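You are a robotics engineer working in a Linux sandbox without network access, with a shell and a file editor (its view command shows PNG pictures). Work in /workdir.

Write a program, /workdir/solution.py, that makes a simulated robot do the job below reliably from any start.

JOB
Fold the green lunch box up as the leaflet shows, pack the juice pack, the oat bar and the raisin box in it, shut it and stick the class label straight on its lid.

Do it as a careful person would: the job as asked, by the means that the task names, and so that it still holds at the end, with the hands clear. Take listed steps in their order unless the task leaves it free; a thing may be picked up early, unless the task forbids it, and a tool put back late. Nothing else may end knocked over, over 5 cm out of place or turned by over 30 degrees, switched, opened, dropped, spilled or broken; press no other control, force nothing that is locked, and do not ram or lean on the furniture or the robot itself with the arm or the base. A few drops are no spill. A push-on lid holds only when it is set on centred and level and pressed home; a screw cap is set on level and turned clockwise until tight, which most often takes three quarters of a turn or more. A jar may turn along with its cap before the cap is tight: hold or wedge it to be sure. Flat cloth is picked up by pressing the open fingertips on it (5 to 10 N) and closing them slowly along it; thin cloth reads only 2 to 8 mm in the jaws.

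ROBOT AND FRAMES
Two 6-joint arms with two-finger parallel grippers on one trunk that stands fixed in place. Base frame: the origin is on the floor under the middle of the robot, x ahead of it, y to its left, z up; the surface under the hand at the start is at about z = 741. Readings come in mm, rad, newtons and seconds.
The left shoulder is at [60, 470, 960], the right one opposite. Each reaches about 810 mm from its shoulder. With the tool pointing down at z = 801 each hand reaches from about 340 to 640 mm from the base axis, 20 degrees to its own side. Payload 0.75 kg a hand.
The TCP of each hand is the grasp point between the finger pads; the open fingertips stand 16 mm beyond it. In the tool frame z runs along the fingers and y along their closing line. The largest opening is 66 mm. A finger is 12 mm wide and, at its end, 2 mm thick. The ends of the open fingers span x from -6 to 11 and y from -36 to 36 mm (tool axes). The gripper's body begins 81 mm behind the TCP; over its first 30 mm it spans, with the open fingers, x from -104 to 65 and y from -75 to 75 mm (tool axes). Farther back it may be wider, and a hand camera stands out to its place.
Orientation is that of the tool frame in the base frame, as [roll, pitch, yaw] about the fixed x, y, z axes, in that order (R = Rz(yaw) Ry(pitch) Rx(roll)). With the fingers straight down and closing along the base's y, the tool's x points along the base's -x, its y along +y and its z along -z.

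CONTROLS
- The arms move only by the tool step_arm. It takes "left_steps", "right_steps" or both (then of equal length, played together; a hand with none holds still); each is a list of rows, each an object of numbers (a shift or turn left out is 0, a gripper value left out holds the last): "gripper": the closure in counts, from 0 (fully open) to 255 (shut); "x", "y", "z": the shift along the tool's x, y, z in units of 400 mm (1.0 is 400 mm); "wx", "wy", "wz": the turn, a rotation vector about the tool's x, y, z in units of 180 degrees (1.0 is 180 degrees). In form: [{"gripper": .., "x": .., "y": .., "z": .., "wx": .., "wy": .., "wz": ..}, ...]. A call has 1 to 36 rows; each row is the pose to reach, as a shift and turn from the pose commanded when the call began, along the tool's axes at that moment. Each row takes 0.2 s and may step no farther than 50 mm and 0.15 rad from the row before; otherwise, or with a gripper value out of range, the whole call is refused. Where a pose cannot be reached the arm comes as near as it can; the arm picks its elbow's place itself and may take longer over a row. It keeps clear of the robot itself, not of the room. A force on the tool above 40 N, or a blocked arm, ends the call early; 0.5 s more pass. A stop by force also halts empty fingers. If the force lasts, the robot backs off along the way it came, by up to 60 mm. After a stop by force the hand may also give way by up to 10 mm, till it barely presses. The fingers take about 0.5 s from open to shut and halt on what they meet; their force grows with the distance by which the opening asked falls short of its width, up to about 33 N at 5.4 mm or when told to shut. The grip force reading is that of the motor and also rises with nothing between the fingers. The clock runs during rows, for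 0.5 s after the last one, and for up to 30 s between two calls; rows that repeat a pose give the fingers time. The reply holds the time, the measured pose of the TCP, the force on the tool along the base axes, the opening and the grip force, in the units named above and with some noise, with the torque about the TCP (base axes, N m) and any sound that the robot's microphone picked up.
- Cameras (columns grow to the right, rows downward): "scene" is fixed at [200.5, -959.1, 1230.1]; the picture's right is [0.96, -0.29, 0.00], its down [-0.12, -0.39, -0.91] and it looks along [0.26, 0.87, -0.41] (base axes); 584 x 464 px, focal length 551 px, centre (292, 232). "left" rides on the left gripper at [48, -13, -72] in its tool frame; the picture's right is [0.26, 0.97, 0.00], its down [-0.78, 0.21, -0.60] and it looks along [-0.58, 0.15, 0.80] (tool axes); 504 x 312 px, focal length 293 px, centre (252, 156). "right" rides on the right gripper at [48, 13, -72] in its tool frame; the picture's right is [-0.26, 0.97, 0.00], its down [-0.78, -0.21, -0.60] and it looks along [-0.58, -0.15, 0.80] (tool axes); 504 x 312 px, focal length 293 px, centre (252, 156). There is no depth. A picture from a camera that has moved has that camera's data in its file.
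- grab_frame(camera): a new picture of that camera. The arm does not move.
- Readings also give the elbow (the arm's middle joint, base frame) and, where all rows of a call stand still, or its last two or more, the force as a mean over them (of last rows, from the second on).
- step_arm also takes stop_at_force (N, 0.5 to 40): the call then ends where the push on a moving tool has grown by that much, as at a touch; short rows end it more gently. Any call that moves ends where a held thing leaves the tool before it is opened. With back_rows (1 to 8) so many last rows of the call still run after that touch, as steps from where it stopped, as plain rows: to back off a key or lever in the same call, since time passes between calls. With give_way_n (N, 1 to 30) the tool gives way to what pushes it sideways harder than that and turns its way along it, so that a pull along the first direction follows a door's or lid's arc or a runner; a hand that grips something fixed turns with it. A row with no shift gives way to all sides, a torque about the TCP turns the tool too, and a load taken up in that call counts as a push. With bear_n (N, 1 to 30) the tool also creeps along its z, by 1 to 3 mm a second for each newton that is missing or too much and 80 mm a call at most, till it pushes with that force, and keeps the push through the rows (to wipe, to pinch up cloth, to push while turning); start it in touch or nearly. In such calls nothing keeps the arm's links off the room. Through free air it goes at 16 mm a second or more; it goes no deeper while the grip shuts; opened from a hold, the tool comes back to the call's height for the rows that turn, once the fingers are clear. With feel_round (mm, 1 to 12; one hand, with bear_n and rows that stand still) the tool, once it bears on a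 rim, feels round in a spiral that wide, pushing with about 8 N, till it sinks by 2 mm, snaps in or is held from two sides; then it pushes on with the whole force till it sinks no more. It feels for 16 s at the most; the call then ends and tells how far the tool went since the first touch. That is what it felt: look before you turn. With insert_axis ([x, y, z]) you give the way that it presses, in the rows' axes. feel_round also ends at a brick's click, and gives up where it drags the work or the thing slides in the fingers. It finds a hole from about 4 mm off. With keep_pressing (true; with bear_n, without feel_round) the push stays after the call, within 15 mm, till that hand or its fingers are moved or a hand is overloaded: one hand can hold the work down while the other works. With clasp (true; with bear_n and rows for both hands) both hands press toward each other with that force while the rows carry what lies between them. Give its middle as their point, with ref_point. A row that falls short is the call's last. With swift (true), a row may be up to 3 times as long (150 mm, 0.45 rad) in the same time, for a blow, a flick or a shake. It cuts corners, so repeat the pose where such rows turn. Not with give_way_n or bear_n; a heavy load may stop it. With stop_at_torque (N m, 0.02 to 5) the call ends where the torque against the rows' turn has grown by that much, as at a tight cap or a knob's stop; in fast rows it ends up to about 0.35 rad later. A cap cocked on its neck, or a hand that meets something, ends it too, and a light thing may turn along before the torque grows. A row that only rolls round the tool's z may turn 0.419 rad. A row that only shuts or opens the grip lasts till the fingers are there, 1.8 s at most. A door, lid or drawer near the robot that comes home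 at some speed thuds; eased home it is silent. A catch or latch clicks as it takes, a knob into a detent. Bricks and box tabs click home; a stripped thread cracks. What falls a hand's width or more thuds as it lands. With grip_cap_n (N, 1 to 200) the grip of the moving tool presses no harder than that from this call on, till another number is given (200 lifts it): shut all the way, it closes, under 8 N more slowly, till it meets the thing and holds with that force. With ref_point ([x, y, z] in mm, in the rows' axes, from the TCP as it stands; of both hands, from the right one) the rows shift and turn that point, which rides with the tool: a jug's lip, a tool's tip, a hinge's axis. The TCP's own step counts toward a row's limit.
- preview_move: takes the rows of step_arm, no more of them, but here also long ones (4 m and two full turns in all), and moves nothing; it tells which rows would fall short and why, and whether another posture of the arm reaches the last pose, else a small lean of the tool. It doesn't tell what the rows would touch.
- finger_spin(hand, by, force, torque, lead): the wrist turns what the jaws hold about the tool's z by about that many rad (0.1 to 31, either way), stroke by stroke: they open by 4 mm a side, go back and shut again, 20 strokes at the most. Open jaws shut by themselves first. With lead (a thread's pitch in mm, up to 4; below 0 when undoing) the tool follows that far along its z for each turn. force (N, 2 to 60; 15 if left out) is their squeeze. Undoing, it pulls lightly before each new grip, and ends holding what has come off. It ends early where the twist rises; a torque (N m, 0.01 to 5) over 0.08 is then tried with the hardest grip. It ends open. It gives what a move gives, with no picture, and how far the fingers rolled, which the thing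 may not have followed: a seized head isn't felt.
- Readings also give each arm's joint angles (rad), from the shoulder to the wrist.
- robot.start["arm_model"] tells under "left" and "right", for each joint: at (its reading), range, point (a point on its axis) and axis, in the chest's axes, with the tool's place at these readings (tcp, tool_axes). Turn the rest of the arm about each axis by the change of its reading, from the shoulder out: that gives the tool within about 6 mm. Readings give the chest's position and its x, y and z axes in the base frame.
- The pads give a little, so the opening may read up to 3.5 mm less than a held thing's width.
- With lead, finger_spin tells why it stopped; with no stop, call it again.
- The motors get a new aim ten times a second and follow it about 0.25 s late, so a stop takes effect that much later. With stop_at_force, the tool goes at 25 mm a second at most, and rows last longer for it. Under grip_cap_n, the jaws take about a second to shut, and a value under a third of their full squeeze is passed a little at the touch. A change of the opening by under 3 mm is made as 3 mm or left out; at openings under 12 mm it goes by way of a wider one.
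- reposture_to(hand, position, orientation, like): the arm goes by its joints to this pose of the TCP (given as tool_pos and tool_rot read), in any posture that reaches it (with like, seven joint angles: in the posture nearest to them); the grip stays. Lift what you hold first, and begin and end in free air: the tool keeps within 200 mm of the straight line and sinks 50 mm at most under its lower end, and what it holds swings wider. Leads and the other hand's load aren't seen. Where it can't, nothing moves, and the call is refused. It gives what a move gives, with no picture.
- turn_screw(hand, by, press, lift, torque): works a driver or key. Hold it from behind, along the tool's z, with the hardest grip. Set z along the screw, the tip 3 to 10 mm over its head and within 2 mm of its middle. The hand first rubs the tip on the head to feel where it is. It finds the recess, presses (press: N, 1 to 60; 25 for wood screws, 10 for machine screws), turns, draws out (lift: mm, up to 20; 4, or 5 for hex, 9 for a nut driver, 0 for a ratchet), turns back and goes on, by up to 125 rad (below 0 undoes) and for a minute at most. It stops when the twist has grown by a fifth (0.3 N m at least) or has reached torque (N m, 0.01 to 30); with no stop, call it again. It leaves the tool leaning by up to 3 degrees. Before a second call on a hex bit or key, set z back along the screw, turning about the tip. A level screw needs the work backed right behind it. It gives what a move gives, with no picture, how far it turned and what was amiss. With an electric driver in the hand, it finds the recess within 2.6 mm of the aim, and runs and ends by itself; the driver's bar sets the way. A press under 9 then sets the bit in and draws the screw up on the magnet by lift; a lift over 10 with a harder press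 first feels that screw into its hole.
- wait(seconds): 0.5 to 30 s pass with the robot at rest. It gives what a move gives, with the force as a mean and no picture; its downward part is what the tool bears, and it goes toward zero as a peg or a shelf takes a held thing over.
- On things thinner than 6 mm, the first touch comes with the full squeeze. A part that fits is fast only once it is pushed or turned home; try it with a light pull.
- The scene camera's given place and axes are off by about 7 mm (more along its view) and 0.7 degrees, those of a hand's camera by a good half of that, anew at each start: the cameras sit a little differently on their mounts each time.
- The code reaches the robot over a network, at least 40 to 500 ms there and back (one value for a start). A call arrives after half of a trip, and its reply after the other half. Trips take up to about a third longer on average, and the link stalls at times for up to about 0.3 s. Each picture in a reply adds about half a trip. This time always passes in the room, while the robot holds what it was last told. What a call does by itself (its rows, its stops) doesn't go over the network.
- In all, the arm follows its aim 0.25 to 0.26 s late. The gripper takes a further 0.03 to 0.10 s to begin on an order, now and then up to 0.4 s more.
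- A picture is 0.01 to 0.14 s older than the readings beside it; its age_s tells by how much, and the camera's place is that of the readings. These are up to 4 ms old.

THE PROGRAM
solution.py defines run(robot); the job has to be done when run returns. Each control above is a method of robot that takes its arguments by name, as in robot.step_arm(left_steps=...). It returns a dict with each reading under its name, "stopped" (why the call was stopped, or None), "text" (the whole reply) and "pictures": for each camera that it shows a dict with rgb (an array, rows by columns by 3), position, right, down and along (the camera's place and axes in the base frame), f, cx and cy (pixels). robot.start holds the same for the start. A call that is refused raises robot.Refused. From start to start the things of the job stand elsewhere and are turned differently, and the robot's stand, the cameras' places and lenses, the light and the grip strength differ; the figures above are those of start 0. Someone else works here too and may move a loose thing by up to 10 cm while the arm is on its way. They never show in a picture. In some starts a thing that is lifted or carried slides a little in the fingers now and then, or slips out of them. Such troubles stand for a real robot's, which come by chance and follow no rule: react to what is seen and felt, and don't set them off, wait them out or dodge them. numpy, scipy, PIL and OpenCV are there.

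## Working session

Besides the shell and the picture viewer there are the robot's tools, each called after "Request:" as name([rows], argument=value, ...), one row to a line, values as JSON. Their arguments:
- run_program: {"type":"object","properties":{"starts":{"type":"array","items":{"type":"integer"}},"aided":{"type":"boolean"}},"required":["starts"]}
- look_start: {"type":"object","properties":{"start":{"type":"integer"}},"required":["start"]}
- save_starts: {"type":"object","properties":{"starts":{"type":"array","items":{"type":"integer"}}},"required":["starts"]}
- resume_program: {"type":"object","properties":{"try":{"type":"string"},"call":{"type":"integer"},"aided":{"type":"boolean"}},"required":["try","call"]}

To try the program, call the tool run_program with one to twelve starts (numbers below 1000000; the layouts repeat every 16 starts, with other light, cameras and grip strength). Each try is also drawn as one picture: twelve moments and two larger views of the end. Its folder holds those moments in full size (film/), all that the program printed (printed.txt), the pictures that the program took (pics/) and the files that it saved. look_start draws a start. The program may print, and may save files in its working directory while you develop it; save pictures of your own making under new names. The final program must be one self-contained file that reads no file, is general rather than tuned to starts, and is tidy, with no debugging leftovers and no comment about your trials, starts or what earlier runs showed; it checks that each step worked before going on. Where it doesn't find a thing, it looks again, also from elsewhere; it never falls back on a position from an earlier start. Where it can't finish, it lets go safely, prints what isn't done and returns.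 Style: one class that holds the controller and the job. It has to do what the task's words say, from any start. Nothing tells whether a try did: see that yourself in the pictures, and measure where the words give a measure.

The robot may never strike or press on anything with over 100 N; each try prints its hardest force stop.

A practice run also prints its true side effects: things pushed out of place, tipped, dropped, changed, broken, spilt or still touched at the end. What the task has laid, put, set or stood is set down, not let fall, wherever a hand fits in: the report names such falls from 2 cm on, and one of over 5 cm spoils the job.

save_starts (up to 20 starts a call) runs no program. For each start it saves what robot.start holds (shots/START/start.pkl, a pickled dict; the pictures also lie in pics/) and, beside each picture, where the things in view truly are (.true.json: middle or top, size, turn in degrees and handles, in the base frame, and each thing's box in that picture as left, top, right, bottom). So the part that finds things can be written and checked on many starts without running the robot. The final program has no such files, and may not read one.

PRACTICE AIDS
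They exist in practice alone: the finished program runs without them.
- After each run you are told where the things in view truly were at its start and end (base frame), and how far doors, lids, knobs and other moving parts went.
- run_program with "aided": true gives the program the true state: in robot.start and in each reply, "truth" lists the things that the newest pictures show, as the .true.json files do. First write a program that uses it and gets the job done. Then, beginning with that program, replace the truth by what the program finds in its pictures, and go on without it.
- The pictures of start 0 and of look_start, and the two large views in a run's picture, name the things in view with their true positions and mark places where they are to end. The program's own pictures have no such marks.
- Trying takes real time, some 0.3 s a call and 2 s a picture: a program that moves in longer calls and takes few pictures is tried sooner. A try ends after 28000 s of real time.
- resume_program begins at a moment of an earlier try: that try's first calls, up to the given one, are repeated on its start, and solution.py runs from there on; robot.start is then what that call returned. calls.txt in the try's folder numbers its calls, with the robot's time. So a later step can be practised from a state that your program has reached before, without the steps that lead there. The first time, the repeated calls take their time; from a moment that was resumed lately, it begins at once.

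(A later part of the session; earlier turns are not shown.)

```bash
cd /workdir && cat > dev/top.py <<'E'
# top.py cols log[:mark]... : top views (mock start number or run name)
import sys; sys.path.insert(0,'/workdir/dev')
from core import *
ims=[]; j=fake(pickle.load(open('/workdir/shots/0/start.pkl','rb')))
for a in sys.argv[2:]:
    a,m=(a.split(':')+['end'])[:2]
    f=f'/tmp/mock{a}/log.pkl' if a.isdigit() else glob.glob(f'/workdir/runs/{a}')[0]+'/log.pkl'
    j.__dict__.update(pickle.loads(pickle.load(open(f,'rb'))['ck'][m]))
    im=np.full((290,480,3),255,np.uint8); px=lambda P:np.int32([[(960-p[1])/4,(1000-p[0])/4] for p in P])
    def poly(b,p,c): cv2.polylines(im,[cv2.convexHull(px(apply(p,b.corners)))],True,c)
    g=np.dstack(np.meshgrid(1000-4*np.arange(290),960-4*np.arange(480),indexing='ij'))
    im[j.overlap(standing(np.c_[g.reshape(-1,2),np.zeros(290*480)],0),ORIGIN[None]).reshape(290,480)>0]=225
    for b,p in j.box_bodies(): poly(b,p,(0,140,0))
    for n,t in j.things.items(): poly(t.body,t.pose,{'j':(0,120,255),'o':(255,0,0),'r':(160,0,160)}.get(n[0],(0,0,0)))
    poly(j.plate,np.eye(4),(80,80,80))
    for y in (470,-470):
        for r in (3,300,580): cv2.circle(im,tuple(map(int,px([(60,y)])[0])),r//4,(180,180,255))
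    cv2.putText(im,a[-8:],(5,20),0,.7,(0,0,0)); im[0]=0;im[:,0]=0; ims.append(im)
sheet(ims,int(sys.argv[1]))
E
python3 dev/top.py 3 1 6 7 11 14 15 34 40 26 42 27 45; grep -h SETBACK /tmp/mo_{2,3,5,8,21,22,40}.txt | uniq -c
```

```text
     18 SETBACK the label is out of reach
      3 SETBACK the hand cannot get there to fetch the raisin box
```

View /tmp/m.png

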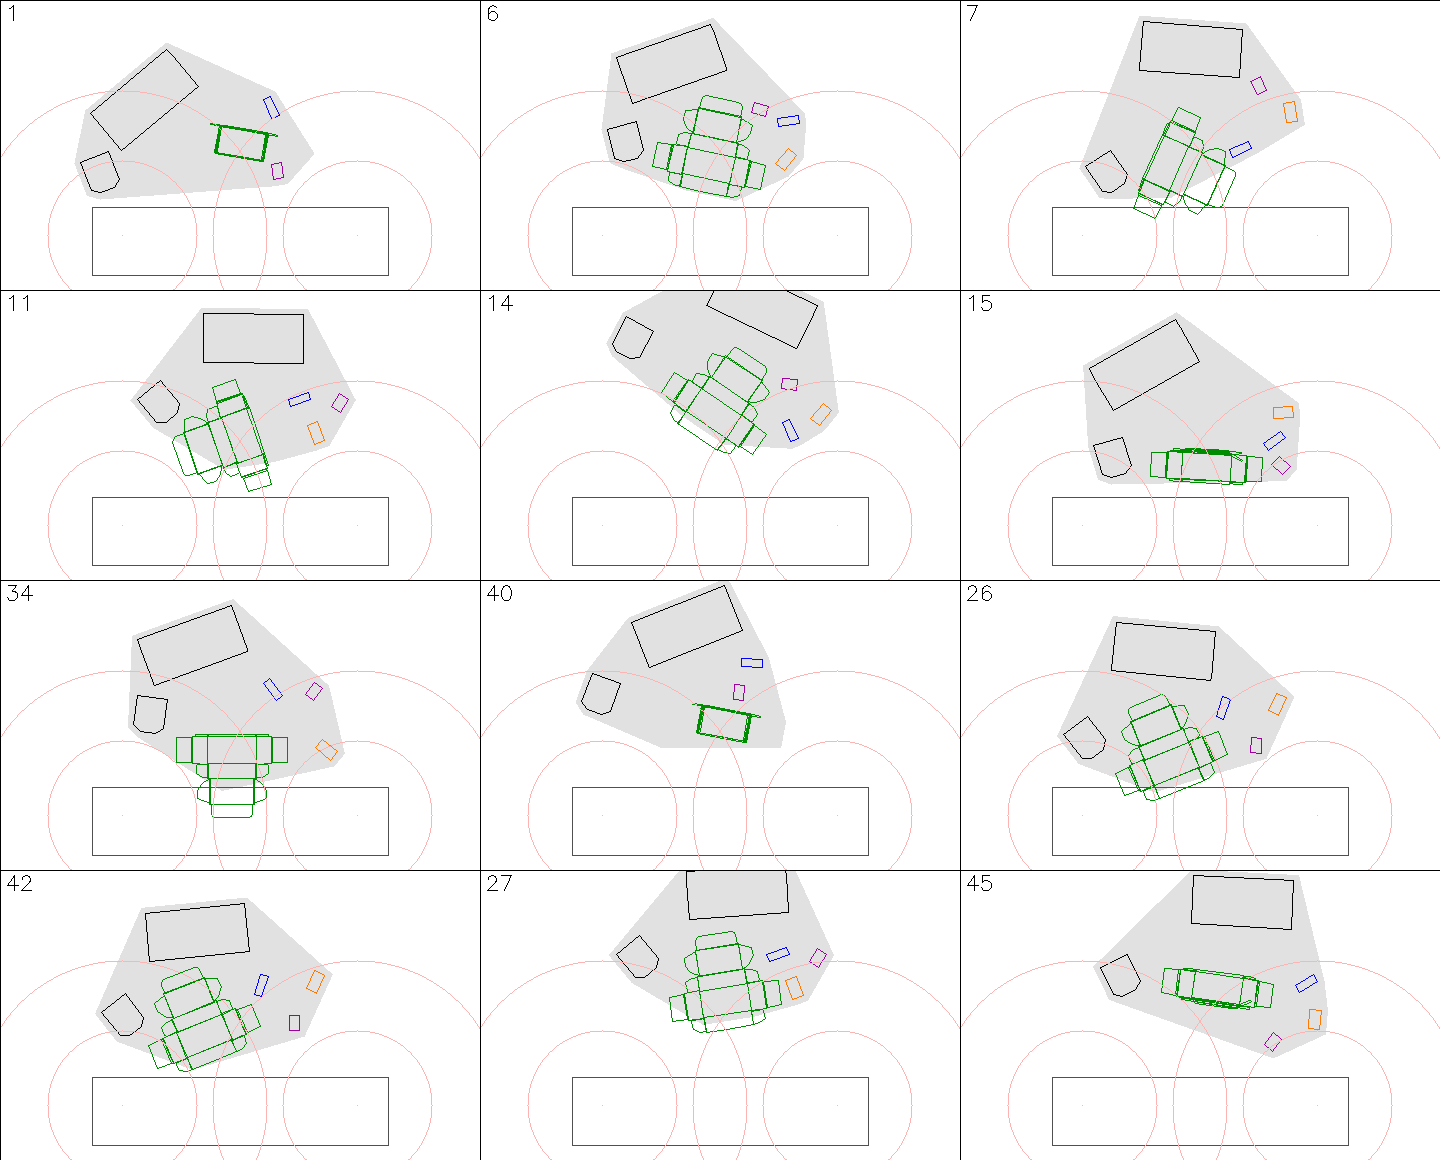

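```bash
cd /workdir && python3 - <<'E'
import sys; sys.path.insert(0,'/workdir/dev')
from core import *
ims=[]
for i in (1,34,3,4,5,6,7,40,9,26,27,12,45,14,15,0):
    S=pickle.load(open(f'shots/{i}/start.pkl','rb')); j=fake(S); v=j.prepare('scene',S['pictures']['scene'])
    d=pickle.loads(pickle.load(open(f'/tmp/mock{i}/log.pkl','rb'))['ck']['end']); j.table=d['table']
    g=np.dstack(np.meshgrid(np.arange(584.),np.arange(464.))); P=j.on_level(v,g,d['state'][TABLE]).reshape(-1,3)
    m=np.uint8(j.overlap(standing(P*(1,1,0),0),ORIGIN[None]).reshape(464,584)>0)
    im=np.ascontiguousarray(S['pictures']['scene']['rgb'][...,::-1]); cv2.drawContours(im,cv2.findContours(m,0,1)[0],-1,(0,255,255),1)
    cv2.putText(im,str(i),(5,40),0,1.3,(0,255,255),2); ims.append(cv2.resize(im,None,fx=.62,fy=.62,interpolation=cv2.INTER_AREA))
sheet(ims,4)
E
```

```text
(no output)
```

View /tmp/m.png

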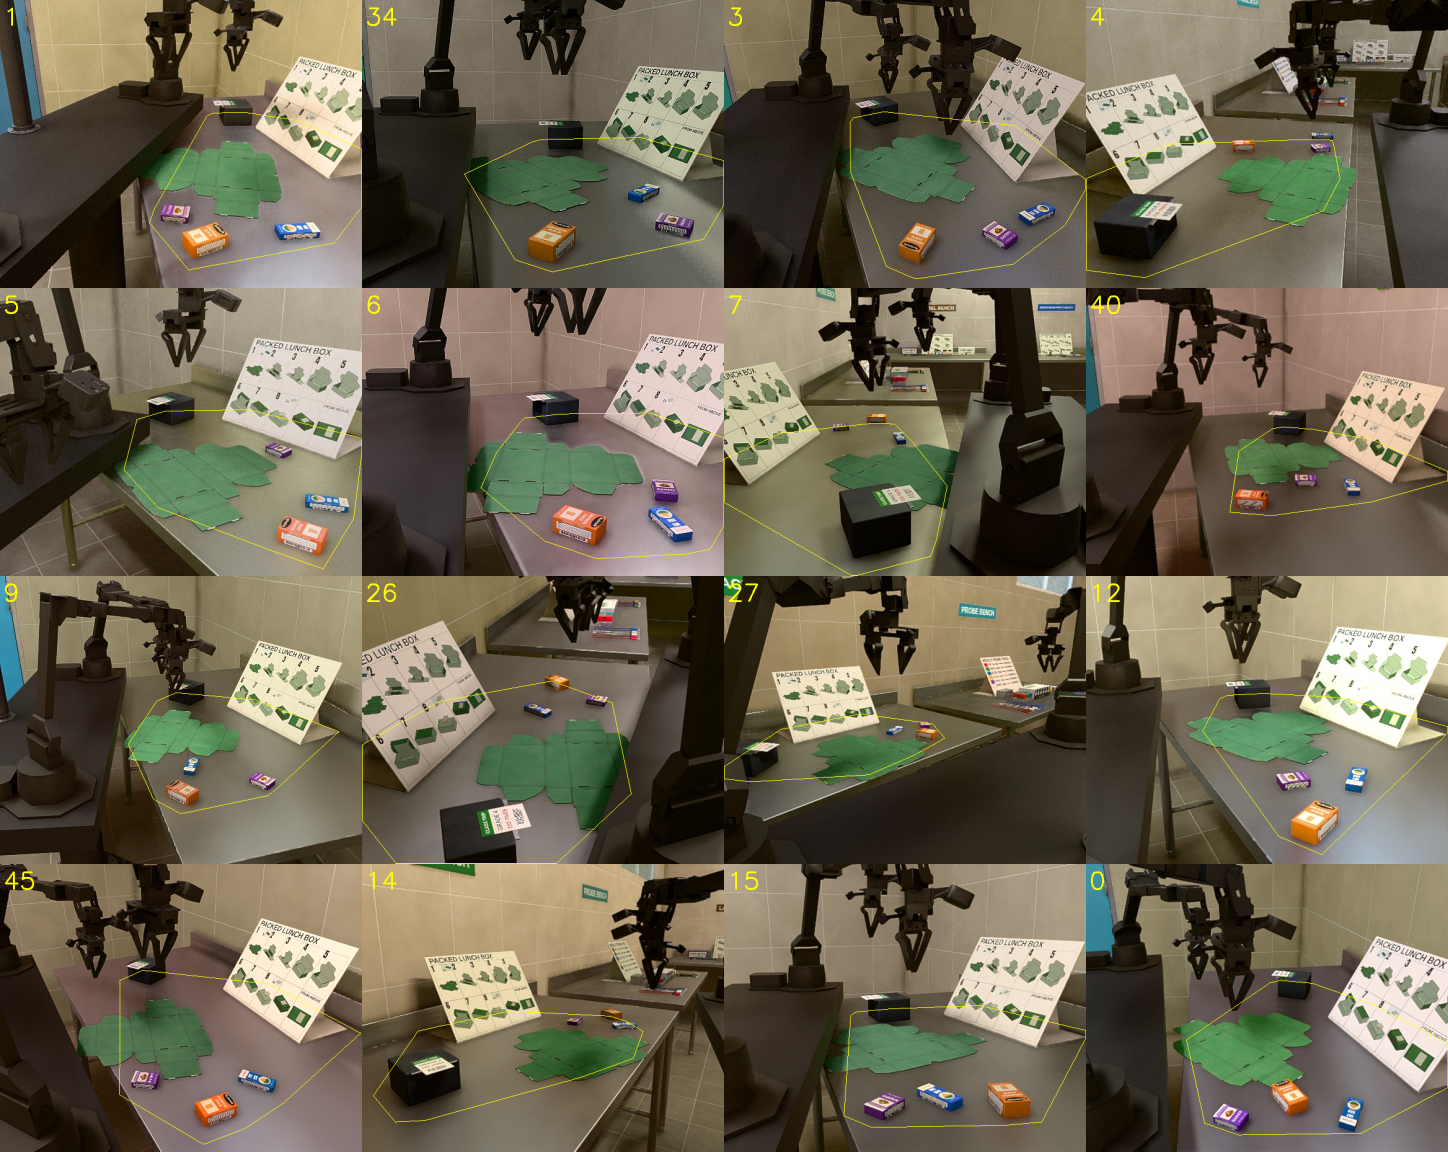

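```bash
cd /workdir && python3 - <<'E'
import sys; sys.path.insert(0,'/workdir/dev')
from core import *
np.set_printoptions(precision=0)
TAB=[(-7,135),(31,279),(54,147),(14,157),(-1,120),(55,105),(12,164),(12,133),(52,226),(14,145),(54,136),(4,115),(15,194),(0,219),(-13,119),(12,211)]
for i in range(16):
    T=truth(i); L=pickle.load(open(f'shots/{i}/things.pkl','rb'))['leaflet'][1]; a,d=TAB[i]; b=vec(*T['green lunch box']['centre'])
    F=shift(b)@turn(Z,a)@shift(-d*X); I=inv(F)
    print(i,'leaf',apply(I,L[:3,3])[:2],round(bearing(L[:,0])-a),'label',apply(I,vec(*T['class label']['centre']))[:2],wrap(T['class label']['yaw']-a),'box',wrap(T['green lunch box']['yaw']-a),*[apply(I,vec(*T[n]['centre']))[:2] for n in FOOD],end=' ')
    px={4:(1352-1086,119),14:(688-362,1016-864),7:(945-724,405-288)}.get(i)
    if px:
        S=pickle.load(open(f'shots/{i}/start.pkl','rb')); j=fake(S); v=j.prepare('scene',S['pictures']['scene']); print('corner',apply(I,j.on_level(v,vec(*px)/.62,b[2])),end='')
    print()
E
```

```text
0 leaf [509. -59.] 16 label [369. 418.] -115.0 box -53.0 [ 245. -243.] [ 117. -282.] [ 362. -307.] 
1 leaf [496. 117.] 9 label [391. 437.] -100.0 box 69.0 [ 102. -285.] [  65. -179.] [ 297. -290.] 
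2 leaf [540.  82.] 12 label [350. 323.] -107.0 box -69.0 [ 132. -360.] [ 368. -349.] [ 402. -187.] 
3 leaf [463.  23.] -7 label [166. 413.] -77.0 box -53.0 [ 102. -313.] [ 274. -344.] [ 395. -309.] 
4 leaf [533.  -1.] -12 label [382. 348.] -85.0 box -99.0 [ 396. -213.] [ 125. -270.] [ 133. -411.] corner [  -2. -823.    0.]
5 leaf [499.  60.] 14 label [286. 369.] -79.0 box -94.0 [ 175. -338.] [427. -37.] [ 311. -285.] 
6 leaf [548.  60.] 7 label [335. 314.] -88.0 box -114.0 [ 166. -297.] [ 385. -235.] [ 316. -338.] 
7 leaf [ 472. -165.] -16 label [114. 226.] -68.0 box 144.0 [ 230. -527.] [ 360. -424.] [ 127. -299.] corner [ -79. -921.    0.]
8 leaf [524. -92.] 18 label [354. 333.] -117.0 box -88.0 [ 158. -345.] [ 325. -234.] [ 437. -299.] 
9 leaf [517. -49.] 18 label [300. 286.] -56.0 box -124.0 [  80. -408.] [ 314. -417.] [ 155. -271.] 
10 leaf [489.  -6.] -14 label [257. 306.] -61.0 box -77.0 [ 304. -456.] [ 155. -347.] [ 324. -240.] 
11 leaf [453. -49.] -5 label [281. 314.] -54.0 box -85.0 [ 147. -279.] [ 260. -382.] [ 285. -222.] 
12 leaf [473. -51.] 10 label [302. 320.] -106.0 box -70.0 [  98. -447.] [ 152. -293.] [ 270. -346.] 
13 leaf [544. -44.] -11 label [295. 410.] -64.0 box 72.0 [ 154. -349.] [  63. -183.] [ 297. -317.] 
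14 leaf [497. -71.] -13 label [303. 394.] -105.0 box -111.0 [ 212. -420.] [ 301. -270.] [ 121. -314.] corner [ -49. -648.    0.]
15 leaf [495. 128.] 18 label [208. 351.] -85.0 box 15.0 [ 278. -349.] [  73. -296.] [ 175. -290.] 
```

```bash
cd /workdir && python3 - <<'E'
import sys; sys.path.insert(0,'/workdir/dev')
from core import *
TAB=[(-7,135),(31,279),(54,147),(14,157),(-1,120),(55,105),(12,164),(12,133),(52,226),(14,145),(54,136),(4,115),(15,194),(0,219),(-13,119),(12,211)]
ims=[]
for i in (0,1,3,13,15,5,4,14):
    T=truth(i); a,d=TAB[i]; b=vec(*T['green lunch box']['centre'])
    F=shift(b)@turn(Z,a)@shift(-d*X)
    S=pickle.load(open(f'shots/{i}/start.pkl','rb')); j=fake(S); v=j.prepare('scene',S['pictures']['scene'])
    g=np.dstack(np.meshgrid(np.arange(900,-150,-4.),np.arange(1000,-1000,-4.),[0],indexing='ij'))
    im=np.uint8(np.clip(1.3*j.sample(v.rgb,j.project(v,apply(F,g))),0,255))[...,::-1].copy()
    for y in range(-800,1000,200): cv2.putText(im,'|%d'%y,((1000-y)//4-2,228),0,.33,(0,255,255))
    for P in (SHOULDER['left'],SHOULDER['right'],vec(*T['class label']['centre'])):
        p=apply(inv(F),P); cv2.circle(im,(int((1000-p[1])/4),int((900-p[0])/4)),4,(0,0,255),-1)
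    cv2.putText(im,str(i),(5,20),0,.7,(0,255,255),2); ims.append(im)
sheet(ims,2)
E
```

```text
(no output)
```

View /tmp/m.png

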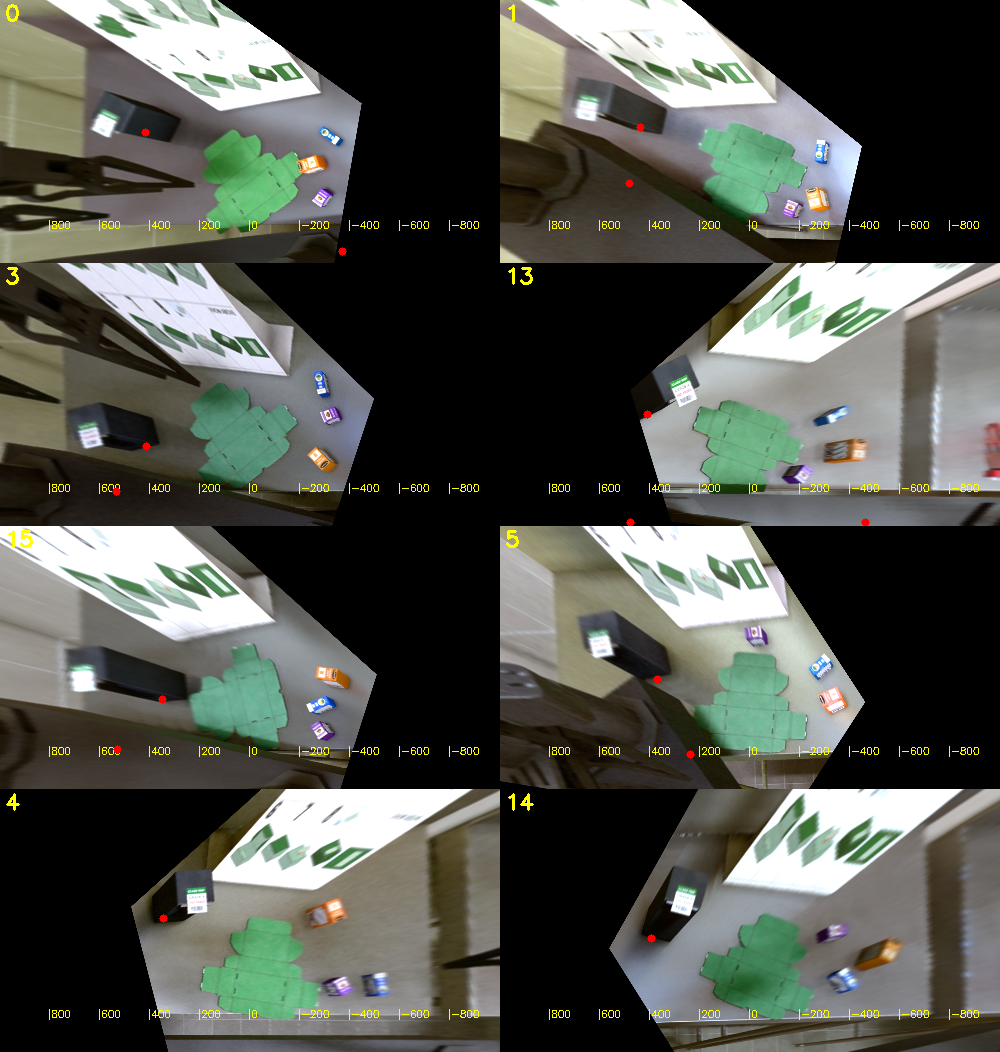

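```bash
cd /workdir && python3 - <<'E'
s=open('/workdir/dev/mock.py').read()
s=s.replace("    class R:\n","""    TAB=[(-7,135),(31,279),(54,147),(14,157),(-1,120),(55,105),(12,164),(12,133),(52,226),(14,145),(54,136),(4,115),(15,194),(0,219),(-13,119),(12,211)]
    b0=[t for f in glob.glob(f'/workdir/shots/{i%16}/pics/*.true.json') for t in json.load(open(f))['things'] if t['name']=='green lunch box'][0]; b1=T['green lunch box']
    BENCH=shift(vec(*b1['centre'])-1.5*Z)@turn(Z,TAB[i%16][0]+b1['yaw']-b0['yaw'])@shift(-TAB[i%16][1]*X); G['BENCH']=BENCH
    class R:
""",1)
open('/workdir/dev/mock.py','w').write(s)
E
python3 - <<'E'
import sys; sys.path.insert(0,'/workdir/dev')
from core import *
for i in (18,34,21,22,23,40,26,42,27,44,45,30,46,31):
    o=[]
    for k in (i%16,i):
        T=truth(k); b=T['green lunch box']; o.append(apply(inv(shift(vec(*b['centre']))@turn(Z,b['yaw'])),vec(*T['class label']['centre']))[:2].round())
    print(i,*o,end='; ')
E
python3 dev/build.py <<'E'
def test(j):
    import os
    j.survey(); j.survey=lambda:0
    j.table=ConvexHull(apply(BENCH,corners((25,700),(-560,450),(0,)))[:,:2]).equations
    if os.environ.get('NOFOOD'):
        for n in FOOD: j.things.pop(n)
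    j.packed=dict.fromkeys(FOOD,1); j.done|={'label','pressing'}
    j.run()
E
dev/mall.sh 6 7 11 14 15 34 26 42 27 45 | cut -c7-; NOFOOD=1 dev/mall.sh 6 7 11 14 15 34 26 42 27 45 | cut -c7-
```

```text
18 [-229.  305.] [-230.  306.]; 34 [-229.  305.] [-229.  305.]; 21 [-380.  155.] [-380.  155.]; 22 [-357.   28.] [-357.   28.]; 23 [ 149. -171.] [ 149. -172.]; 40 [-328.  140.] [-328.  140.]; 26 [-271.  187.] [-271.  187.]; 42 [-271.  187.] [-271.  187.]; 27 [-298.  193.] [-298.  193.]; 44 [-263.  211.] [-262.  212.]; 45 [413.  54.] [415.  54.]; 30 [-434.   30.] [-435.   30.]; 46 [-434.   30.] [-434.   30.]; 31 [ 88. 340.] [ 88. 340.]; 6 cpu 16 pics 40 strokes 2 slides 0 t 102.0 Setback('there is no room to fold the front')
7 cpu 6 pics 44 strokes 3 slides 0 t 108.8 Setback('there is no room to fold the back')
11 cpu 25 pics 56 strokes 6 slides 2 t 169.2 Setback('there is no room to fold the back')
14 cpu 6 pics 31 strokes 0 slides 0 t 83.2 Setback('there is no room to lift the front')
15 cpu 18 pics 52 strokes 5 slides 1 t 160.0 Setback('there is no room to fold the left front ear')
34 cpu 43 pics 58 strokes 7 slides 2 t 186.4 Setback('there is no room to fold the back')
26 cpu 8 pics 30 strokes 0 slides 0 t 79.8 Setback('there is no room to lift the front')
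42 cpu 15 pics 38 strokes 2 slides 0 t 115.6 Setback('there is no room to fold the front')
27 cpu 5 pics 31 strokes 0 slides 0 t 83.6 Setback('there is no room to lift the front')
45 cpu 32 pics 55 strokes 6 slides 2 t 172.8 Setback('there is no room to fold the left front ear')
6 cpu 80 pics 128 strokes 24 slides 4 t 480.0 
7 cpu 60 pics 136 strokes 26 slides 6 t 491.4 
11 cpu 52 pics 132 strokes 25 slides 5 t 489.0 
14 cpu 5 pics 31 strokes 0 slides 0 t 83.2 Setback('there is no room to lift the front')
15 cpu 38 pics 124 strokes 23 slides 3 t 475.0 
34 cpu 66 pics 126 strokes 24 slides 4 t 482.4 
26 cpu 56 pics 138 strokes 27 slides 4 t 505.4 
42 cpu 63 pics 138 strokes 27 slides 4 t 526.8 
27 cpu 4 pics 31 strokes 0 slides 0 t 83.6 Setback('there is no room to lift the front')
45 cpu 58 pics 131 strokes 25 slides 4 t 483.0 
```

```bash
cd /workdir && python3 - <<'E'
import sys; sys.path.insert(0,'/workdir/dev')
from core import *
for i in (2,3,5,8,21,22,1,7,15,10,23):
    j=fake(pickle.load(open('/workdir/shots/0/start.pkl','rb')))
    j.__dict__.update(pickle.loads(pickle.load(open(f'/tmp/mock{i}/log.pkl','rb'))['ck']['end']))
    P=j.things['feeder'].pose; h=j.nearest_hand(P[:3,3]); d=P[:3,3]-SHOULDER[h]
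    print(i,h[0],P[:2,3].round(),'r%.0f'%norm(d[:2]),'rel %.0f'%wrap(bearing(P[:,1])-bearing(d)),end=' ')
    O=j.obstacles(h,['feeder'],PARKED)
    for pitch in (16,28,40,55):
        o=''
        for skew in (-50,-25,0,25,50):
            c='.'
            for flip in (1,-1):
                poses,op=j.course(j.peeling(h,skew,flip).plan(pitch))
                for b in (1,-1):
                    qs=j.inverse(h,poses,b)
                    if j.joint_room(qs)>0: c='#' if c=='#' or j.stroke_is_clear(h,qs,op,O,np.zeros((0,3))) else 'c'
            o+=c
        print(pitch,o,end=' ')
    print()
E
```

```text
2 l [176. 714.] r270 rel -28 16 ....# 28 ....# 40 ..c## 55 c.### 
3 l [263. 395.] r216 rel 47 16 cccc. 28 ccc.. 40 ccc.. 55 ccc.. 
5 l [126. 790.] r327 rel -12 16 c.... 28 c.... 40 ccc## 55 #c### 
8 l [126. 695.] r234 rel -49 16 ....# 28 ....# 40 ....# 55 ...## 
21 l [141. 721.] r264 rel -6 16 c.... 28 c.... 40 c.... 55 cc.cc 
22 l [132. 709.] r250 rel -14 16 c.... 28 c.... 40 c.... 55 c.... 
1 l [277. 546.] r230 rel 2 16 c...c 28 c...c 40 c...c 55 cc.cc 
7 l [281. 350.] r251 rel 63 16 cccc. 28 cccc. 40 cccc. 55 cccc. 
15 l [296. 337.] r271 rel 46 16 cccc. 28 cccc. 40 cccc. 55 cc#c. 
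10 l [ 19. 917.] r449 rel -12 16 ###.. 28 ###.. 40 ####. 55 ##.## 
23 r [ 751. -509.] r692 rel -53 16 ##... 28 ###.. 40 ###.. 55 .#... 
```

```bash
cd /workdir && cat > /tmp/lg.py <<'E'
import sys; sys.path.insert(0,'/workdir/dev')
from core import *
FB=solid(FEEDER,5)
def hold(s,flip,b,m): return shift(vec(-15*sin(s),-29,0))@turn(-X,b)@turn(-Z,s)@turn(-X,m)@frame(ORIGIN,Y,flip*Z)
BM=((20,0),(35,0),(50,0),(20,15),(35,15),(10,30),(25,30),(10,45))
print(' '*15,*['%-13s'%str(x) for x in BM])
for i in (2,3,5,8,21,22,1,7,15,31,6,42,4,14,30):
    j=fake(pickle.load(open('/workdir/shots/0/start.pkl','rb')))
    j.__dict__.update(pickle.loads(pickle.load(open(f'/tmp/mock{i}/log.pkl','rb'))['ck']['end']))
    P=j.things['feeder'].pose; h=j.nearest_hand(P[:3,3]); d=P[:3,3]-SHOULDER[h]
    print('%2d r%.0f rel%4.0f'%(i,norm(d[:2]),wrap(bearing(P[:,1])-bearing(d))),end=' ')
    O=j.obstacles(h,['feeder'],PARKED); C=apply(P,FB.cloud)
    for b,m in BM:
        o=''
        for s in range(-120,121,20):
            c=0
            for flip in (1,-1):
                H=P@hold(s,flip,b,m); back=-unit(H[:3,2]*(1,1,0))
                W=[j.at_tip(shift(25*back-7*Z)@H,24,-flip),j.at_tip(shift(-7*Z)@H,24,-flip),j.at_tip(shift(50*Z)@H,0)]
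                poses,op=j.course(dict(a=W))
                for bend in (1,-1):
                    qs=j.inverse(h,poses,bend)
                    if j.joint_room(qs)>0:
                        c=max(c,1 if not j.stroke_is_clear(h,qs,op,O,np.zeros((0,3))) else 3 if j.gap(j.finger_bodies(*W[1])+j.hand_bodies(h,W[1][0]),C)>2 else 2)
            o+='.cf#'[c]
        print(o,end=' ')
    print()
E
python3 /tmp/lg.py
```

```text
                (20, 0)       (35, 0)       (50, 0)       (20, 15)      (35, 15)      (10, 30)      (25, 30)      (10, 45)     
 2 r270 rel -28 cccc....##f.. cccc..c###f.. ccccc.c###f.. ffcc..c###ff. cfccc.c###ff. ffcc..c###fff fffcc.####fff ffccc.####fff 
 3 r216 rel  47 ..fccccc..ccc ..f#ccc...ccc ..c#ccc...ccc fff#ccc...ccf .ff#ccc...ccc fff#ccc...ccf fff#ccc...ccf fff#cccc..ccf 
 5 r327 rel -12 ccf#ccc..#fc. .cf##c####fc. .cf#######fc. fff##c####ff. cff#######ff. fff##c####fff fff#######fff fff#######fff 
 8 r234 rel -49 ccc.....##f.. ccc.....##f.. ccc...####c.. ccc.....##fff ccc...####ff. ccc....###fff ccc..c####fff ccc..c####fff 
21 r264 rel  -6 ccfcc.....fc. ccfcc.....fc. .cfccc.c##fc. fffcc....#fff cffccc.c##ffc fffcc..c##fff fff#cc.###fff fff#cc.###fff 
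22 r250 rel -14 ccccc.....fc. ccccc....#fc. ccccc..c##fc. fffcc....#fff cffcc..c##ff. ffccc....#fff fffcc.c###fff fffcc.c###fff 
 1 r230 rel   2 ccfcc...ccccc ccf#c...ccccc .cf#cc.cccccc fff#c...ccfff cff#cc.cccffc fff#c...ccfff fff##c.cccfff fff##c..ccfff 
 7 r251 rel  63 ...#ccccc..cc ..f##ccc...cc ..c##ccc...c. .ff##ccc...cf ..f##ccc...cc fff##ccc...cf fff##ccc..ccf fff##cccc..cf 
15 r271 rel  46 ..f#cccc..ccc ..f#cccc..ccc ..c#cccc..ccc .ff#cccc..cff ..f##ccc.ccfc fff#cccc..cff fff####c.cfff fff####c.cfff 
31 r358 rel  17 ..f###ccc#fcc ..f#######fcc ..f#######fc. .ff#######fff ..f#######ffc fff#######fff .ff#######fff fff####.##fff 
 6 r354 rel  31 ..f####cccfcc ..f#######fcc ..c####.##fcc ..f#######fff ..f####.##ffc fff#######fff .ff####.##fff fff####.##fff 
42 r328 rel  43 ...####c.cccc ...####c.cccc ..c#####ccccc ..f####c.cfff ..f#######ffc fff#####ccfff .ff#######fff fff#####.#fff 
 4 r606 rel  26 ....######f.. ....######f.. ....###.##f.. ....######f.. ....###.##f.. ....###.##ff. ....######f.. ....######ff. 
14 r721 rel -20 ...#####..... ...##.##..... ....###...... ...##.##..... ....###...... ...##.##..... ....###...... ....###...... 
30 r581 rel  -6 ...#######... ...#######... ...###.###... ..f#######... ...###.###... ..f###.###... ...#######... ..f#######... 
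```

```bash
cd /workdir && python3 - <<'E'
import sys; sys.path.insert(0,'/workdir/dev')
from ed import *
put('90','''
    @staticmethod
    def hold_on_label(skew, flip, bend=0.0):
        """Where the fingertips hold the label, in its own frame: by the end that overhangs the feeder, which they bend up."""
        return shift(vec(-15 * sin(skew), -28, 0)) @ turn(-X, bend) @ frame(ORIGIN, vec(sin(skew), cos(skew), 0), flip * Z)

    def peeling(self, hand, skew, flip):
        def plan(bend):
            def at(back, up, opening):
                way = vec(-back * sin(skew), -back * cos(skew), up)
                return self.at_tip(self.things['feeder'].pose @ shift(way) @ self.hold_on_label(skew, flip, bend), opening, -flip)

            under = 9 + 10 * sin(bend)
            wide = (under + 13) / cos(bend)
            return dict(enter=[at(30, 15, wide), at(26, -under, wide)], under=[at(0, -under, wide)], grip=[at(0, 0, 0)],
                        leave=[at(0, 8, 0), at(4, 30, 0), at(4, 30 + 70 * sin(bend), 0)])

        def act(legs, **_):
            self.move(legs['enter'], stride=12)
            self.settle(legs['enter'][-1], 2)
            self.move(legs['under'] + legs['grip'], stride=6, dwell=3)
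            self.load = [(solid(np.vstack([LABEL - 4 * Z, LABEL + 4 * Z])), shift(TIP) @ inv(self.hold_on_label(skew, flip)))]
            self.insist(legs['leave'], stride=6)

        return Stroke('take the label', plan, act, choices(bend=(18, 28, 38, 50)), touching=['feeder'], hands=[hand], subject='feeder')

    def sticking(self, hand, skew, flip):
        """The label's free end meets the lid first. Then the upper finger pins it while the lower one draws away from its glue."""
        def plan(end, bend):
            def at(back, up, opening, bend):
                pose, _ = self.at_tip(shift(vec(0, -back, up)) @ self.hold_on_label(skew, flip, bend), opening, -flip)
                lowest = self.cloud(self.finger_bodies(pose, opening))[:, 2].min()
                return self.label_place(end) @ shift(-min(lowest, 0) * Z) @ pose, opening

            drop = 68 * sin(bend)
            return dict(enter=[at(-5, drop + height, 0, bend) for height in (50, 15)],
                        lay=[at(-5, drop, 0, bend), at(-2, drop / 2, 0, bend), at(0, 2, 0, bend)],
                        rise=[at(0, 2, 10 + angle / 6.5, angle) for angle in spread(bend, 90, 20)],
                        peel=[at(back, 0, 22 + back, 92) for back in (2, 20)],
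                        leave=[at(20, height, 42, 92) for height in (15, 70)])

        def act(legs, **_):
            self.move(legs['enter'], stride=12)
            self.insist(legs['lay'] + legs['rise'], stride=5, dwell=1)
            self.load = []
            self.done.add('label')
            self.insist(legs['peel'], stride=4, dwell=2, push=8)
            self.insist(legs['leave'], stride=10)

        return Stroke('stick the label on', plan, act, choices(bend=(28, 38), end=(0, 180)), hands=[hand])
''')
rep("(0, 25, -25), (1, -1))\n        if not self.carry","(0, 25, -25, 45, -45, 60, -60), (1, -1))\n        if not self.carry")
E
(cat /tmp/p.py /tmp/l.py; cat <<'E'
def test(j):
    j.cheat=True
    Dev.S=lambda s,tag:lab(s,tag)
    j.sliding=lambda places: Stroke('x',None,None,[])
    pairs=[(traced(j,j.peeling(*w)._replace(variants=choices(bend=(50,)))),traced(j,j.sticking(*w))) for w in itertools.product(HANDS,(60,-60),(1,-1))]
    rc=j.recheck; j.recheck=lambda s: rc(s) if not s else bool(j.snap(j.hand))
    j.carry(pairs); j.review()
    j.perform(j.smoothing(),may_shift=False); j.S('end')
E
) | python3 dev/build.py 091 ready && python3 dev/mock.py 0 | grep -v '  >'
```

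```text
resume 091_start0 587
START 0 cpu 1 pics 30
DO 590 t8 take the label peeling l 50 @402 -57 93 r629/150
DO 611 t22 stick the label on sticking l 28 0 @402 -57 93 r629/150
DO 644 t45 press the label down smoothing r 0 0 @402 -57 93 r536/42
end 659 w40 lid [ 297. -248.   18.] -35 tilt 0 817.0 396.0 -57.0 91.2
== MARK end 659 t 55.4 cpu 2
```

Request:
resume_program(try="091_start0", call=587, aided=true)

```text
start 0: the program ran to its end; ended at 1268 s after 64 calls; force stops 0; side effects: none; picture: runs/093_start0/film.png
truly, at the start (base frame, mm): green lunch box middle [346.0, -134.0, 742.0], turned -60.0 degrees; juice pack middle [426.0, -389.0, 756.0], turned 12.0 degrees; green lunch box inside top [350.0, -132.0, 744.0], turned -60.0 degrees; oat bar middle [534.0, -466.0, 749.0], turned 138.0 degrees; raisin box middle [294.0, -412.0, 750.0], turned 49.0 degrees; class label middle [629.0, 252.0, 816.0], turned -122.0 degrees; green lunch box left outer wall middle [282.0, -24.0, 742.0], turned to -0.0 degrees (shut 90.0, open 0.0); green lunch box left wall top middle [266.0, 4.0, 742.0], turned to 0.0 degrees (shut 90.0, open 0.0); green lunch box left inner wall middle [250.0, 32.0, 742.0], turned to 0.0 degrees (shut 90.0, open 0.0); green lunch box left front ear middle [216.0, -72.0, 742.0], turned to -0.0 degrees (shut 90.0, open 0.0); green lunch box left back ear middle [358.0, 9.0, 742.0], turned to 0.0 degrees (shut 90.0, open 0.0); green lunch box front wall middle [274.0, -176.0, 742.0], turned to 0.0 degrees (shut 90.0, open 0.0); green lunch box back wall middle [418.0, -93.0, 742.0], turned to -0.0 degrees (shut 90.0, open 0.0); green lunch box left lid wing middle [435.0, 42.0, 742.0], turned to 0.0 degrees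 (shut 90.0, open 0.0); green lunch box right front ear middle [335.0, -278.0, 742.0], turned to -0.0 degrees (shut 90.0, open 0.0); green lunch box lid middle [489.0, -52.0, 742.0], turned to -0.0 degrees (shut 90.0, open 0.0)
truly, at the end (base frame, mm): oat bar middle [534.0, -466.0, 749.0], turned 138.0 degrees; class label middle [411.0, -53.0, 800.0], turned 116.0 degrees; green lunch box lid middle [395.0, -58.0, 798.0], turned to 91.3 degrees (shut 90.0, open 0.0); green lunch box right wall top middle [389.0, 37.0, 801.0], turned to 82.3 degrees (shut 90.0, open 0.0); green lunch box tuck flap middle [446.0, -55.0, 770.0], turned to 88.2 degrees (shut 90.0, open 0.0); green lunch box front wall middle [449.0, -55.0, 771.0], turned to 89.2 degrees (shut 90.0, open 0.0); green lunch box back wall middle [342.0, -61.0, 771.0], turned to 91.2 degrees (shut 90.0, open 0.0); green lunch box right lid wing middle [389.0, 29.0, 777.0], turned to 89.0 degrees (shut 90.0, open 0.0); green lunch box left wall top middle [401.0, -153.0, 801.0], turned to 80.5 degrees (shut 90.0, open 0.0); green lunch box right inner wall middle [390.0, 34.0, 773.0], turned to 96.9 degrees (shut 90.0, open 0.0); green lunch box right outer wall middle [389.0, 41.0, 772.0], turned to 89.6 degrees (shut 90.0, open 0.0); green lunch box left lid wing middle [399.0, -145.0, 777.0], turned to 89.0 degrees (shut 90.0, open 0.0); green lunch box left inner wall middle [400.0, -149.0, 773.0], turned to 98.7 degrees (shut 90.0, open 0.0); green lunch box left outer wall middle [401.0, -156.0, 772.0], turned to 89.6 degrees (shut 90.0, open 0.0); green lunch box left front ear middle [431.0, -151.0, 770.0], turned to 89.5 degrees (shut 90.0, open 0.0); label feeder middle [665.0, 229.0, 778.0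], turned -122.0 degrees
truly, parts that move: green lunch box left outer wall turns from 90 (shut) to 0 (open) degrees: -0 at the start, -0 to 89.6 on the way, 89.6 at the end; green lunch box left wall top turns from 90 (shut) to 0 (open) degrees: 0 at the start, 0 to 80.5 on the way, 80.5 at the end; green lunch box left inner wall turns from 90 (shut) to 0 (open) degrees: 0 at the start, 0 to 98.7 on the way, 98.7 at the end; green lunch box left front ear turns from 90 (shut) to 0 (open) degrees: -0 at the start, -0 to 89.5 on the way, 89.5 at the end; green lunch box left back ear turns from 90 (shut) to 0 (open) degrees: 0 at the start, 0 to 0 on the way, 0 at the end; green lunch box front wall turns from 90 (shut) to 0 (open) degrees: 0 at the start, 0 to 89.3 on the way, 89.2 at the end; green lunch box back wall turns from 90 (shut) to 0 (open) degrees: -0 at the start, -0 to 91.3 on the way, 91.2 at the end; green lunch box left lid wing turns from 90 (shut) to 0 (open) degrees: 0 at the start, 0 to 89 on the way, 89 at the end
```

```bash
cd /workdir && dev/o.sh 'xxx'
```

```text
# 093_start0
DO 590 t1194 take the label peeling l 50 @402 -57 93 r629/150
  > 592 w46 lid [ 297. -248.   18.] -35 tilt 0 817.0 396.0 -57.0 91.2
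  > 594 w0 lid [ 303. -243.   28.] -33 tilt 30 839.0 396.0 -57.0 91.2
  > 596 w0 lid [ 302. -245.   31.] -33 tilt 10 841.0 396.0 -57.0 91.2
  > 598 w0 lid [ 302. -239.   42.] -33 tilt 35 863.0 396.0 -57.0 91.2
  > 600 w0 lid [ 306. -233.   87.] -34 tilt 54 918.0 396.0 -57.0 91.2
obs0 603 sl ok 33/39 mv 1 -0  | fr=89 fl=88 lo=90
DO 603 t1212 stick the label on sticking l 28 0 @402 -57 93 r628/150
  > 605 w0 lid [  9. -10.  42.] 1 tilt 34 861.0 396.0 -57.0 91.2
  > 607 w0 lid [ 10. -12.  27.] 1 tilt 33 846.0 396.0 -57.0 91.2
  > 609 w0 lid [ 10. -11.  20.] 1 tilt 26 836.0 396.0 -57.0 91.2
  > 611 w0 lid [ 10. -14.  20.] 1 tilt 26 836.0 396.0 -57.0 91.2
  > 613 w14 lid [  9. -17.  21.] 2 tilt 27 837.0 395.0 -57.0 91.2
  > 615 w14 lid [  8. -15.  20.] 9 tilt 22 836.0 395.0 -57.0 91.2
  > 617 w19 lid [  3. -14.  18.] 18 tilt 22 832.0 395.0 -57.0 91.2
  > 619 w19 lid [  1. -12.  15.] 21 tilt 16 829.0 395.0 -57.0 91.2
  > 621 w24 lid [  1. -13.  16.] 23 tilt 3 828.0 395.0 -57.0 91.2
  > 623 w24 lid [  0. -13.  12.] 23 tilt 3 822.0 395.0 -57.0 91.3
  > 625 w42 lid [  3. -17.   2.] 23 tilt 3 802.0 395.0 -57.0 91.3
  > 627 w42 lid [  3. -17.   2.] 23 tilt 3 802.0 395.0 -57.0 91.3
  > 629 w42 lid [  3. -17.   2.] 23 tilt 3 802.0 395.0 -57.0 91.3
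obs1 631 sl ok 59/62 mv 3 0 lo:85 lt:75 | fr=89 fl=88 lo=90 lt=80
obs2 636 sr ok 35/36 mv 1 -0  | fl=88 ro=90
DO 636 t1248 press the label down smoothing r 0 0 @401 -59 93 r534/43
end 651 w40 lid [  4. -16.   2.] 23 tilt 3 802.0 395.0 -58.0 91.3
== MARK end 651 t 1267.9 cpu 2
```

```bash
cd /workdir && python3 - <<'E'
import sys; sys.path.insert(0,'/workdir/dev')
from ed import *
rep("""            return dict(enter=[at(-5, drop + height, 0, bend) for height in (50, 15)],
                        lay=[at(-5, drop, 0, bend), at(-2, drop / 2, 0, bend), at(0, 2, 0, bend)],
                        rise=[at(0, 2, 10 + angle / 6.5, angle) for angle in spread(bend, 90, 20)],
                        peel=[at(back, 0, 22 + back, 92) for back in (2, 20)],
                        leave=[at(20, height, 42, 92) for height in (15, 70)])
""","""            return dict(enter=[at(-10, drop + height, 0, bend) for height in (50, 15)],
                        lay=[at(-10, drop, 0, bend), at(-7, 16, 0, 42), at(-6, 9, 0, 60), at(-7, 9, 0, 75)],
                        rise=[at(-7, 8, 12, 82), at(-5, 2, 24, 90)],
                        peel=[at(back, 0, 27 + back, 92) for back in (-3, 18)],
                        leave=[at(18, height, 45, 92) for height in (15, 70)])
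""")
E
python3 dev/build.py 091 ready < dev/last_test.py && python3 dev/mock.py 0 | grep -v '  >'
```

```text
resume 091_start0 587
START 0 cpu 1 pics 28
DO 590 t8 take the label peeling l 50 @402 -57 93 r629/150
DO 611 t22 stick the label on sticking l 28 0 @402 -57 93 r629/150
DO 640 t44 press the label down smoothing r 0 0 @402 -57 93 r536/42
end 655 w40 lid [ 297. -248.   18.] -35 tilt 0 817.0 396.0 -57.0 91.2
== MARK end 655 t 54.2 cpu 2
```

Request:
resume_program(try="091_start0", call=587, aided=true)

```text
start 0: the program ran to its end; ended at 1270 s after 68 calls; force stops 0; side effects: none; picture: runs/094_start0/film.png
truly, at the start (base frame, mm): green lunch box middle [346.0, -134.0, 742.0], turned -60.0 degrees; juice pack middle [426.0, -389.0, 756.0], turned 12.0 degrees; green lunch box inside top [350.0, -132.0, 744.0], turned -60.0 degrees; oat bar middle [534.0, -466.0, 749.0], turned 138.0 degrees; raisin box middle [294.0, -412.0, 750.0], turned 49.0 degrees; class label middle [629.0, 252.0, 816.0], turned -122.0 degrees; green lunch box left outer wall middle [282.0, -24.0, 742.0], turned to -0.0 degrees (shut 90.0, open 0.0); green lunch box left wall top middle [266.0, 4.0, 742.0], turned to 0.0 degrees (shut 90.0, open 0.0); green lunch box left inner wall middle [250.0, 32.0, 742.0], turned to 0.0 degrees (shut 90.0, open 0.0); green lunch box left front ear middle [216.0, -72.0, 742.0], turned to -0.0 degrees (shut 90.0, open 0.0); green lunch box left back ear middle [358.0, 9.0, 742.0], turned to 0.0 degrees (shut 90.0, open 0.0); green lunch box front wall middle [274.0, -176.0, 742.0], turned to 0.0 degrees (shut 90.0, open 0.0); green lunch box back wall middle [418.0, -93.0, 742.0], turned to -0.0 degrees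 (shut 90.0, open 0.0); green lunch box left lid wing middle [435.0, 42.0, 742.0], turned to 0.0 degrees (shut 90.0, open 0.0); green lunch box right front ear middle [335.0, -278.0, 742.0], turned to -0.0 degrees (shut 90.0, open 0.0); green lunch box lid middle [489.0, -52.0, 742.0], turned to -0.0 degrees (shut 90.0, open 0.0)
truly, at the end (base frame, mm): oat bar middle [534.0, -466.0, 749.0], turned 138.0 degrees; class label middle [409.0, -44.0, 799.0], turned 93.0 degrees; green lunch box lid middle [400.0, -57.0, 798.0], turned to 91.3 degrees (shut 90.0, open 0.0); green lunch box right wall top middle [396.0, 38.0, 801.0], turned to 82.3 degrees (shut 90.0, open 0.0); green lunch box tuck flap middle [452.0, -55.0, 770.0], turned to 88.2 degrees (shut 90.0, open 0.0); green lunch box front wall middle [455.0, -54.0, 771.0], turned to 89.2 degrees (shut 90.0, open 0.0); green lunch box back wall middle [347.0, -59.0, 771.0], turned to 91.2 degrees (shut 90.0, open 0.0); green lunch box right lid wing middle [396.0, 30.0, 777.0], turned to 89.0 degrees (shut 90.0, open 0.0); green lunch box left wall top middle [405.0, -152.0, 801.0], turned to 80.5 degrees (shut 90.0, open 0.0); green lunch box right inner wall middle [397.0, 35.0, 773.0], turned to 96.9 degrees (shut 90.0, open 0.0); green lunch box right outer wall middle [396.0, 42.0, 772.0], turned to 89.6 degrees (shut 90.0, open 0.0); green lunch box left lid wing middle [404.0, -144.0, 777.0], turned to 89.0 degrees (shut 90.0, open 0.0); green lunch box left inner wall middle [405.0, -148.0, 773.0], turned to 98.7 degrees (shut 90.0, open 0.0); green lunch box left outer wall middle [405.0, -155.0, 772.0], turned to 89.6 degrees (shut 90.0, open 0.0); green lunch box left front ear middle [435.0,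 -150.0, 770.0], turned to 89.5 degrees (shut 90.0, open 0.0); label feeder middle [665.0, 229.0, 778.0], turned -122.0 degrees
truly, parts that move: green lunch box left outer wall turns from 90 (shut) to 0 (open) degrees: -0 at the start, -0 to 89.6 on the way, 89.6 at the end; green lunch box left wall top turns from 90 (shut) to 0 (open) degrees: 0 at the start, 0 to 80.5 on the way, 80.5 at the end; green lunch box left inner wall turns from 90 (shut) to 0 (open) degrees: 0 at the start, 0 to 98.7 on the way, 98.7 at the end; green lunch box left front ear turns from 90 (shut) to 0 (open) degrees: -0 at the start, -0 to 89.5 on the way, 89.5 at the end; green lunch box left back ear turns from 90 (shut) to 0 (open) degrees: 0 at the start, 0 to 0 on the way, 0 at the end; green lunch box front wall turns from 90 (shut) to 0 (open) degrees: 0 at the start, 0 to 89.2 on the way, 89.2 at the end; green lunch box back wall turns from 90 (shut) to 0 (open) degrees: -0 at the start, -0 to 91.3 on the way, 91.2 at the end; green lunch box left lid wing turns from 90 (shut) to 0 (open) degrees: 0 at the start, 0 to 89 on the way, 89 at the end
```

```bash
cd /workdir && dev/o.sh | tail -15
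```

```text
DO 611 t1216 stick the label on sticking l 28 0 @402 -57 93 r628/150
  > 613 w0 lid [12. -6. 40.] 0 tilt 34 860.0 396.0 -57.0 91.2
  > 615 w0 lid [12. -5. 25.] 0 tilt 34 845.0 396.0 -57.0 91.2
  > 617 w0 lid [12. -4. 20.] 0 tilt 23 835.0 396.0 -57.0 91.2
  > 619 w0 lid [12. -3. 18.] 0 tilt 11 831.0 396.0 -57.0 91.2
  > 621 w0 lid [12.  0. 18.] 0 tilt 7 831.0 396.0 -57.0 91.2
  > 623 w12 lid [12.  2. 18.] 0 tilt 3 830.0 398.0 -57.0 91.2
  > 625 w24 lid [12.  4. 14.] 0 tilt 6 826.0 401.0 -56.0 91.2
  > 627 w24 lid [12.  3. 14.] 0 tilt 3 826.0 401.0 -56.0 91.3
  > 629 w45 lid [12. -6.  9.] 0 tilt 3 816.0 401.0 -56.0 91.3
  > 631 w45 lid [12. -8.  1.] 0 tilt 3 801.0 401.0 -56.0 91.3
  > 633 w45 lid [12. -8.  1.] 0 tilt 3 801.0 401.0 -56.0 91.3
DO 640 t1250 press the label down smoothing r 0 0 @406 -58 92 r538/42
end 655 w39 lid [ 13. -10.   1.] 1 tilt 3 801.0 400.0 -57.0 91.3
== MARK end 655 t 1269.6 cpu 2
```

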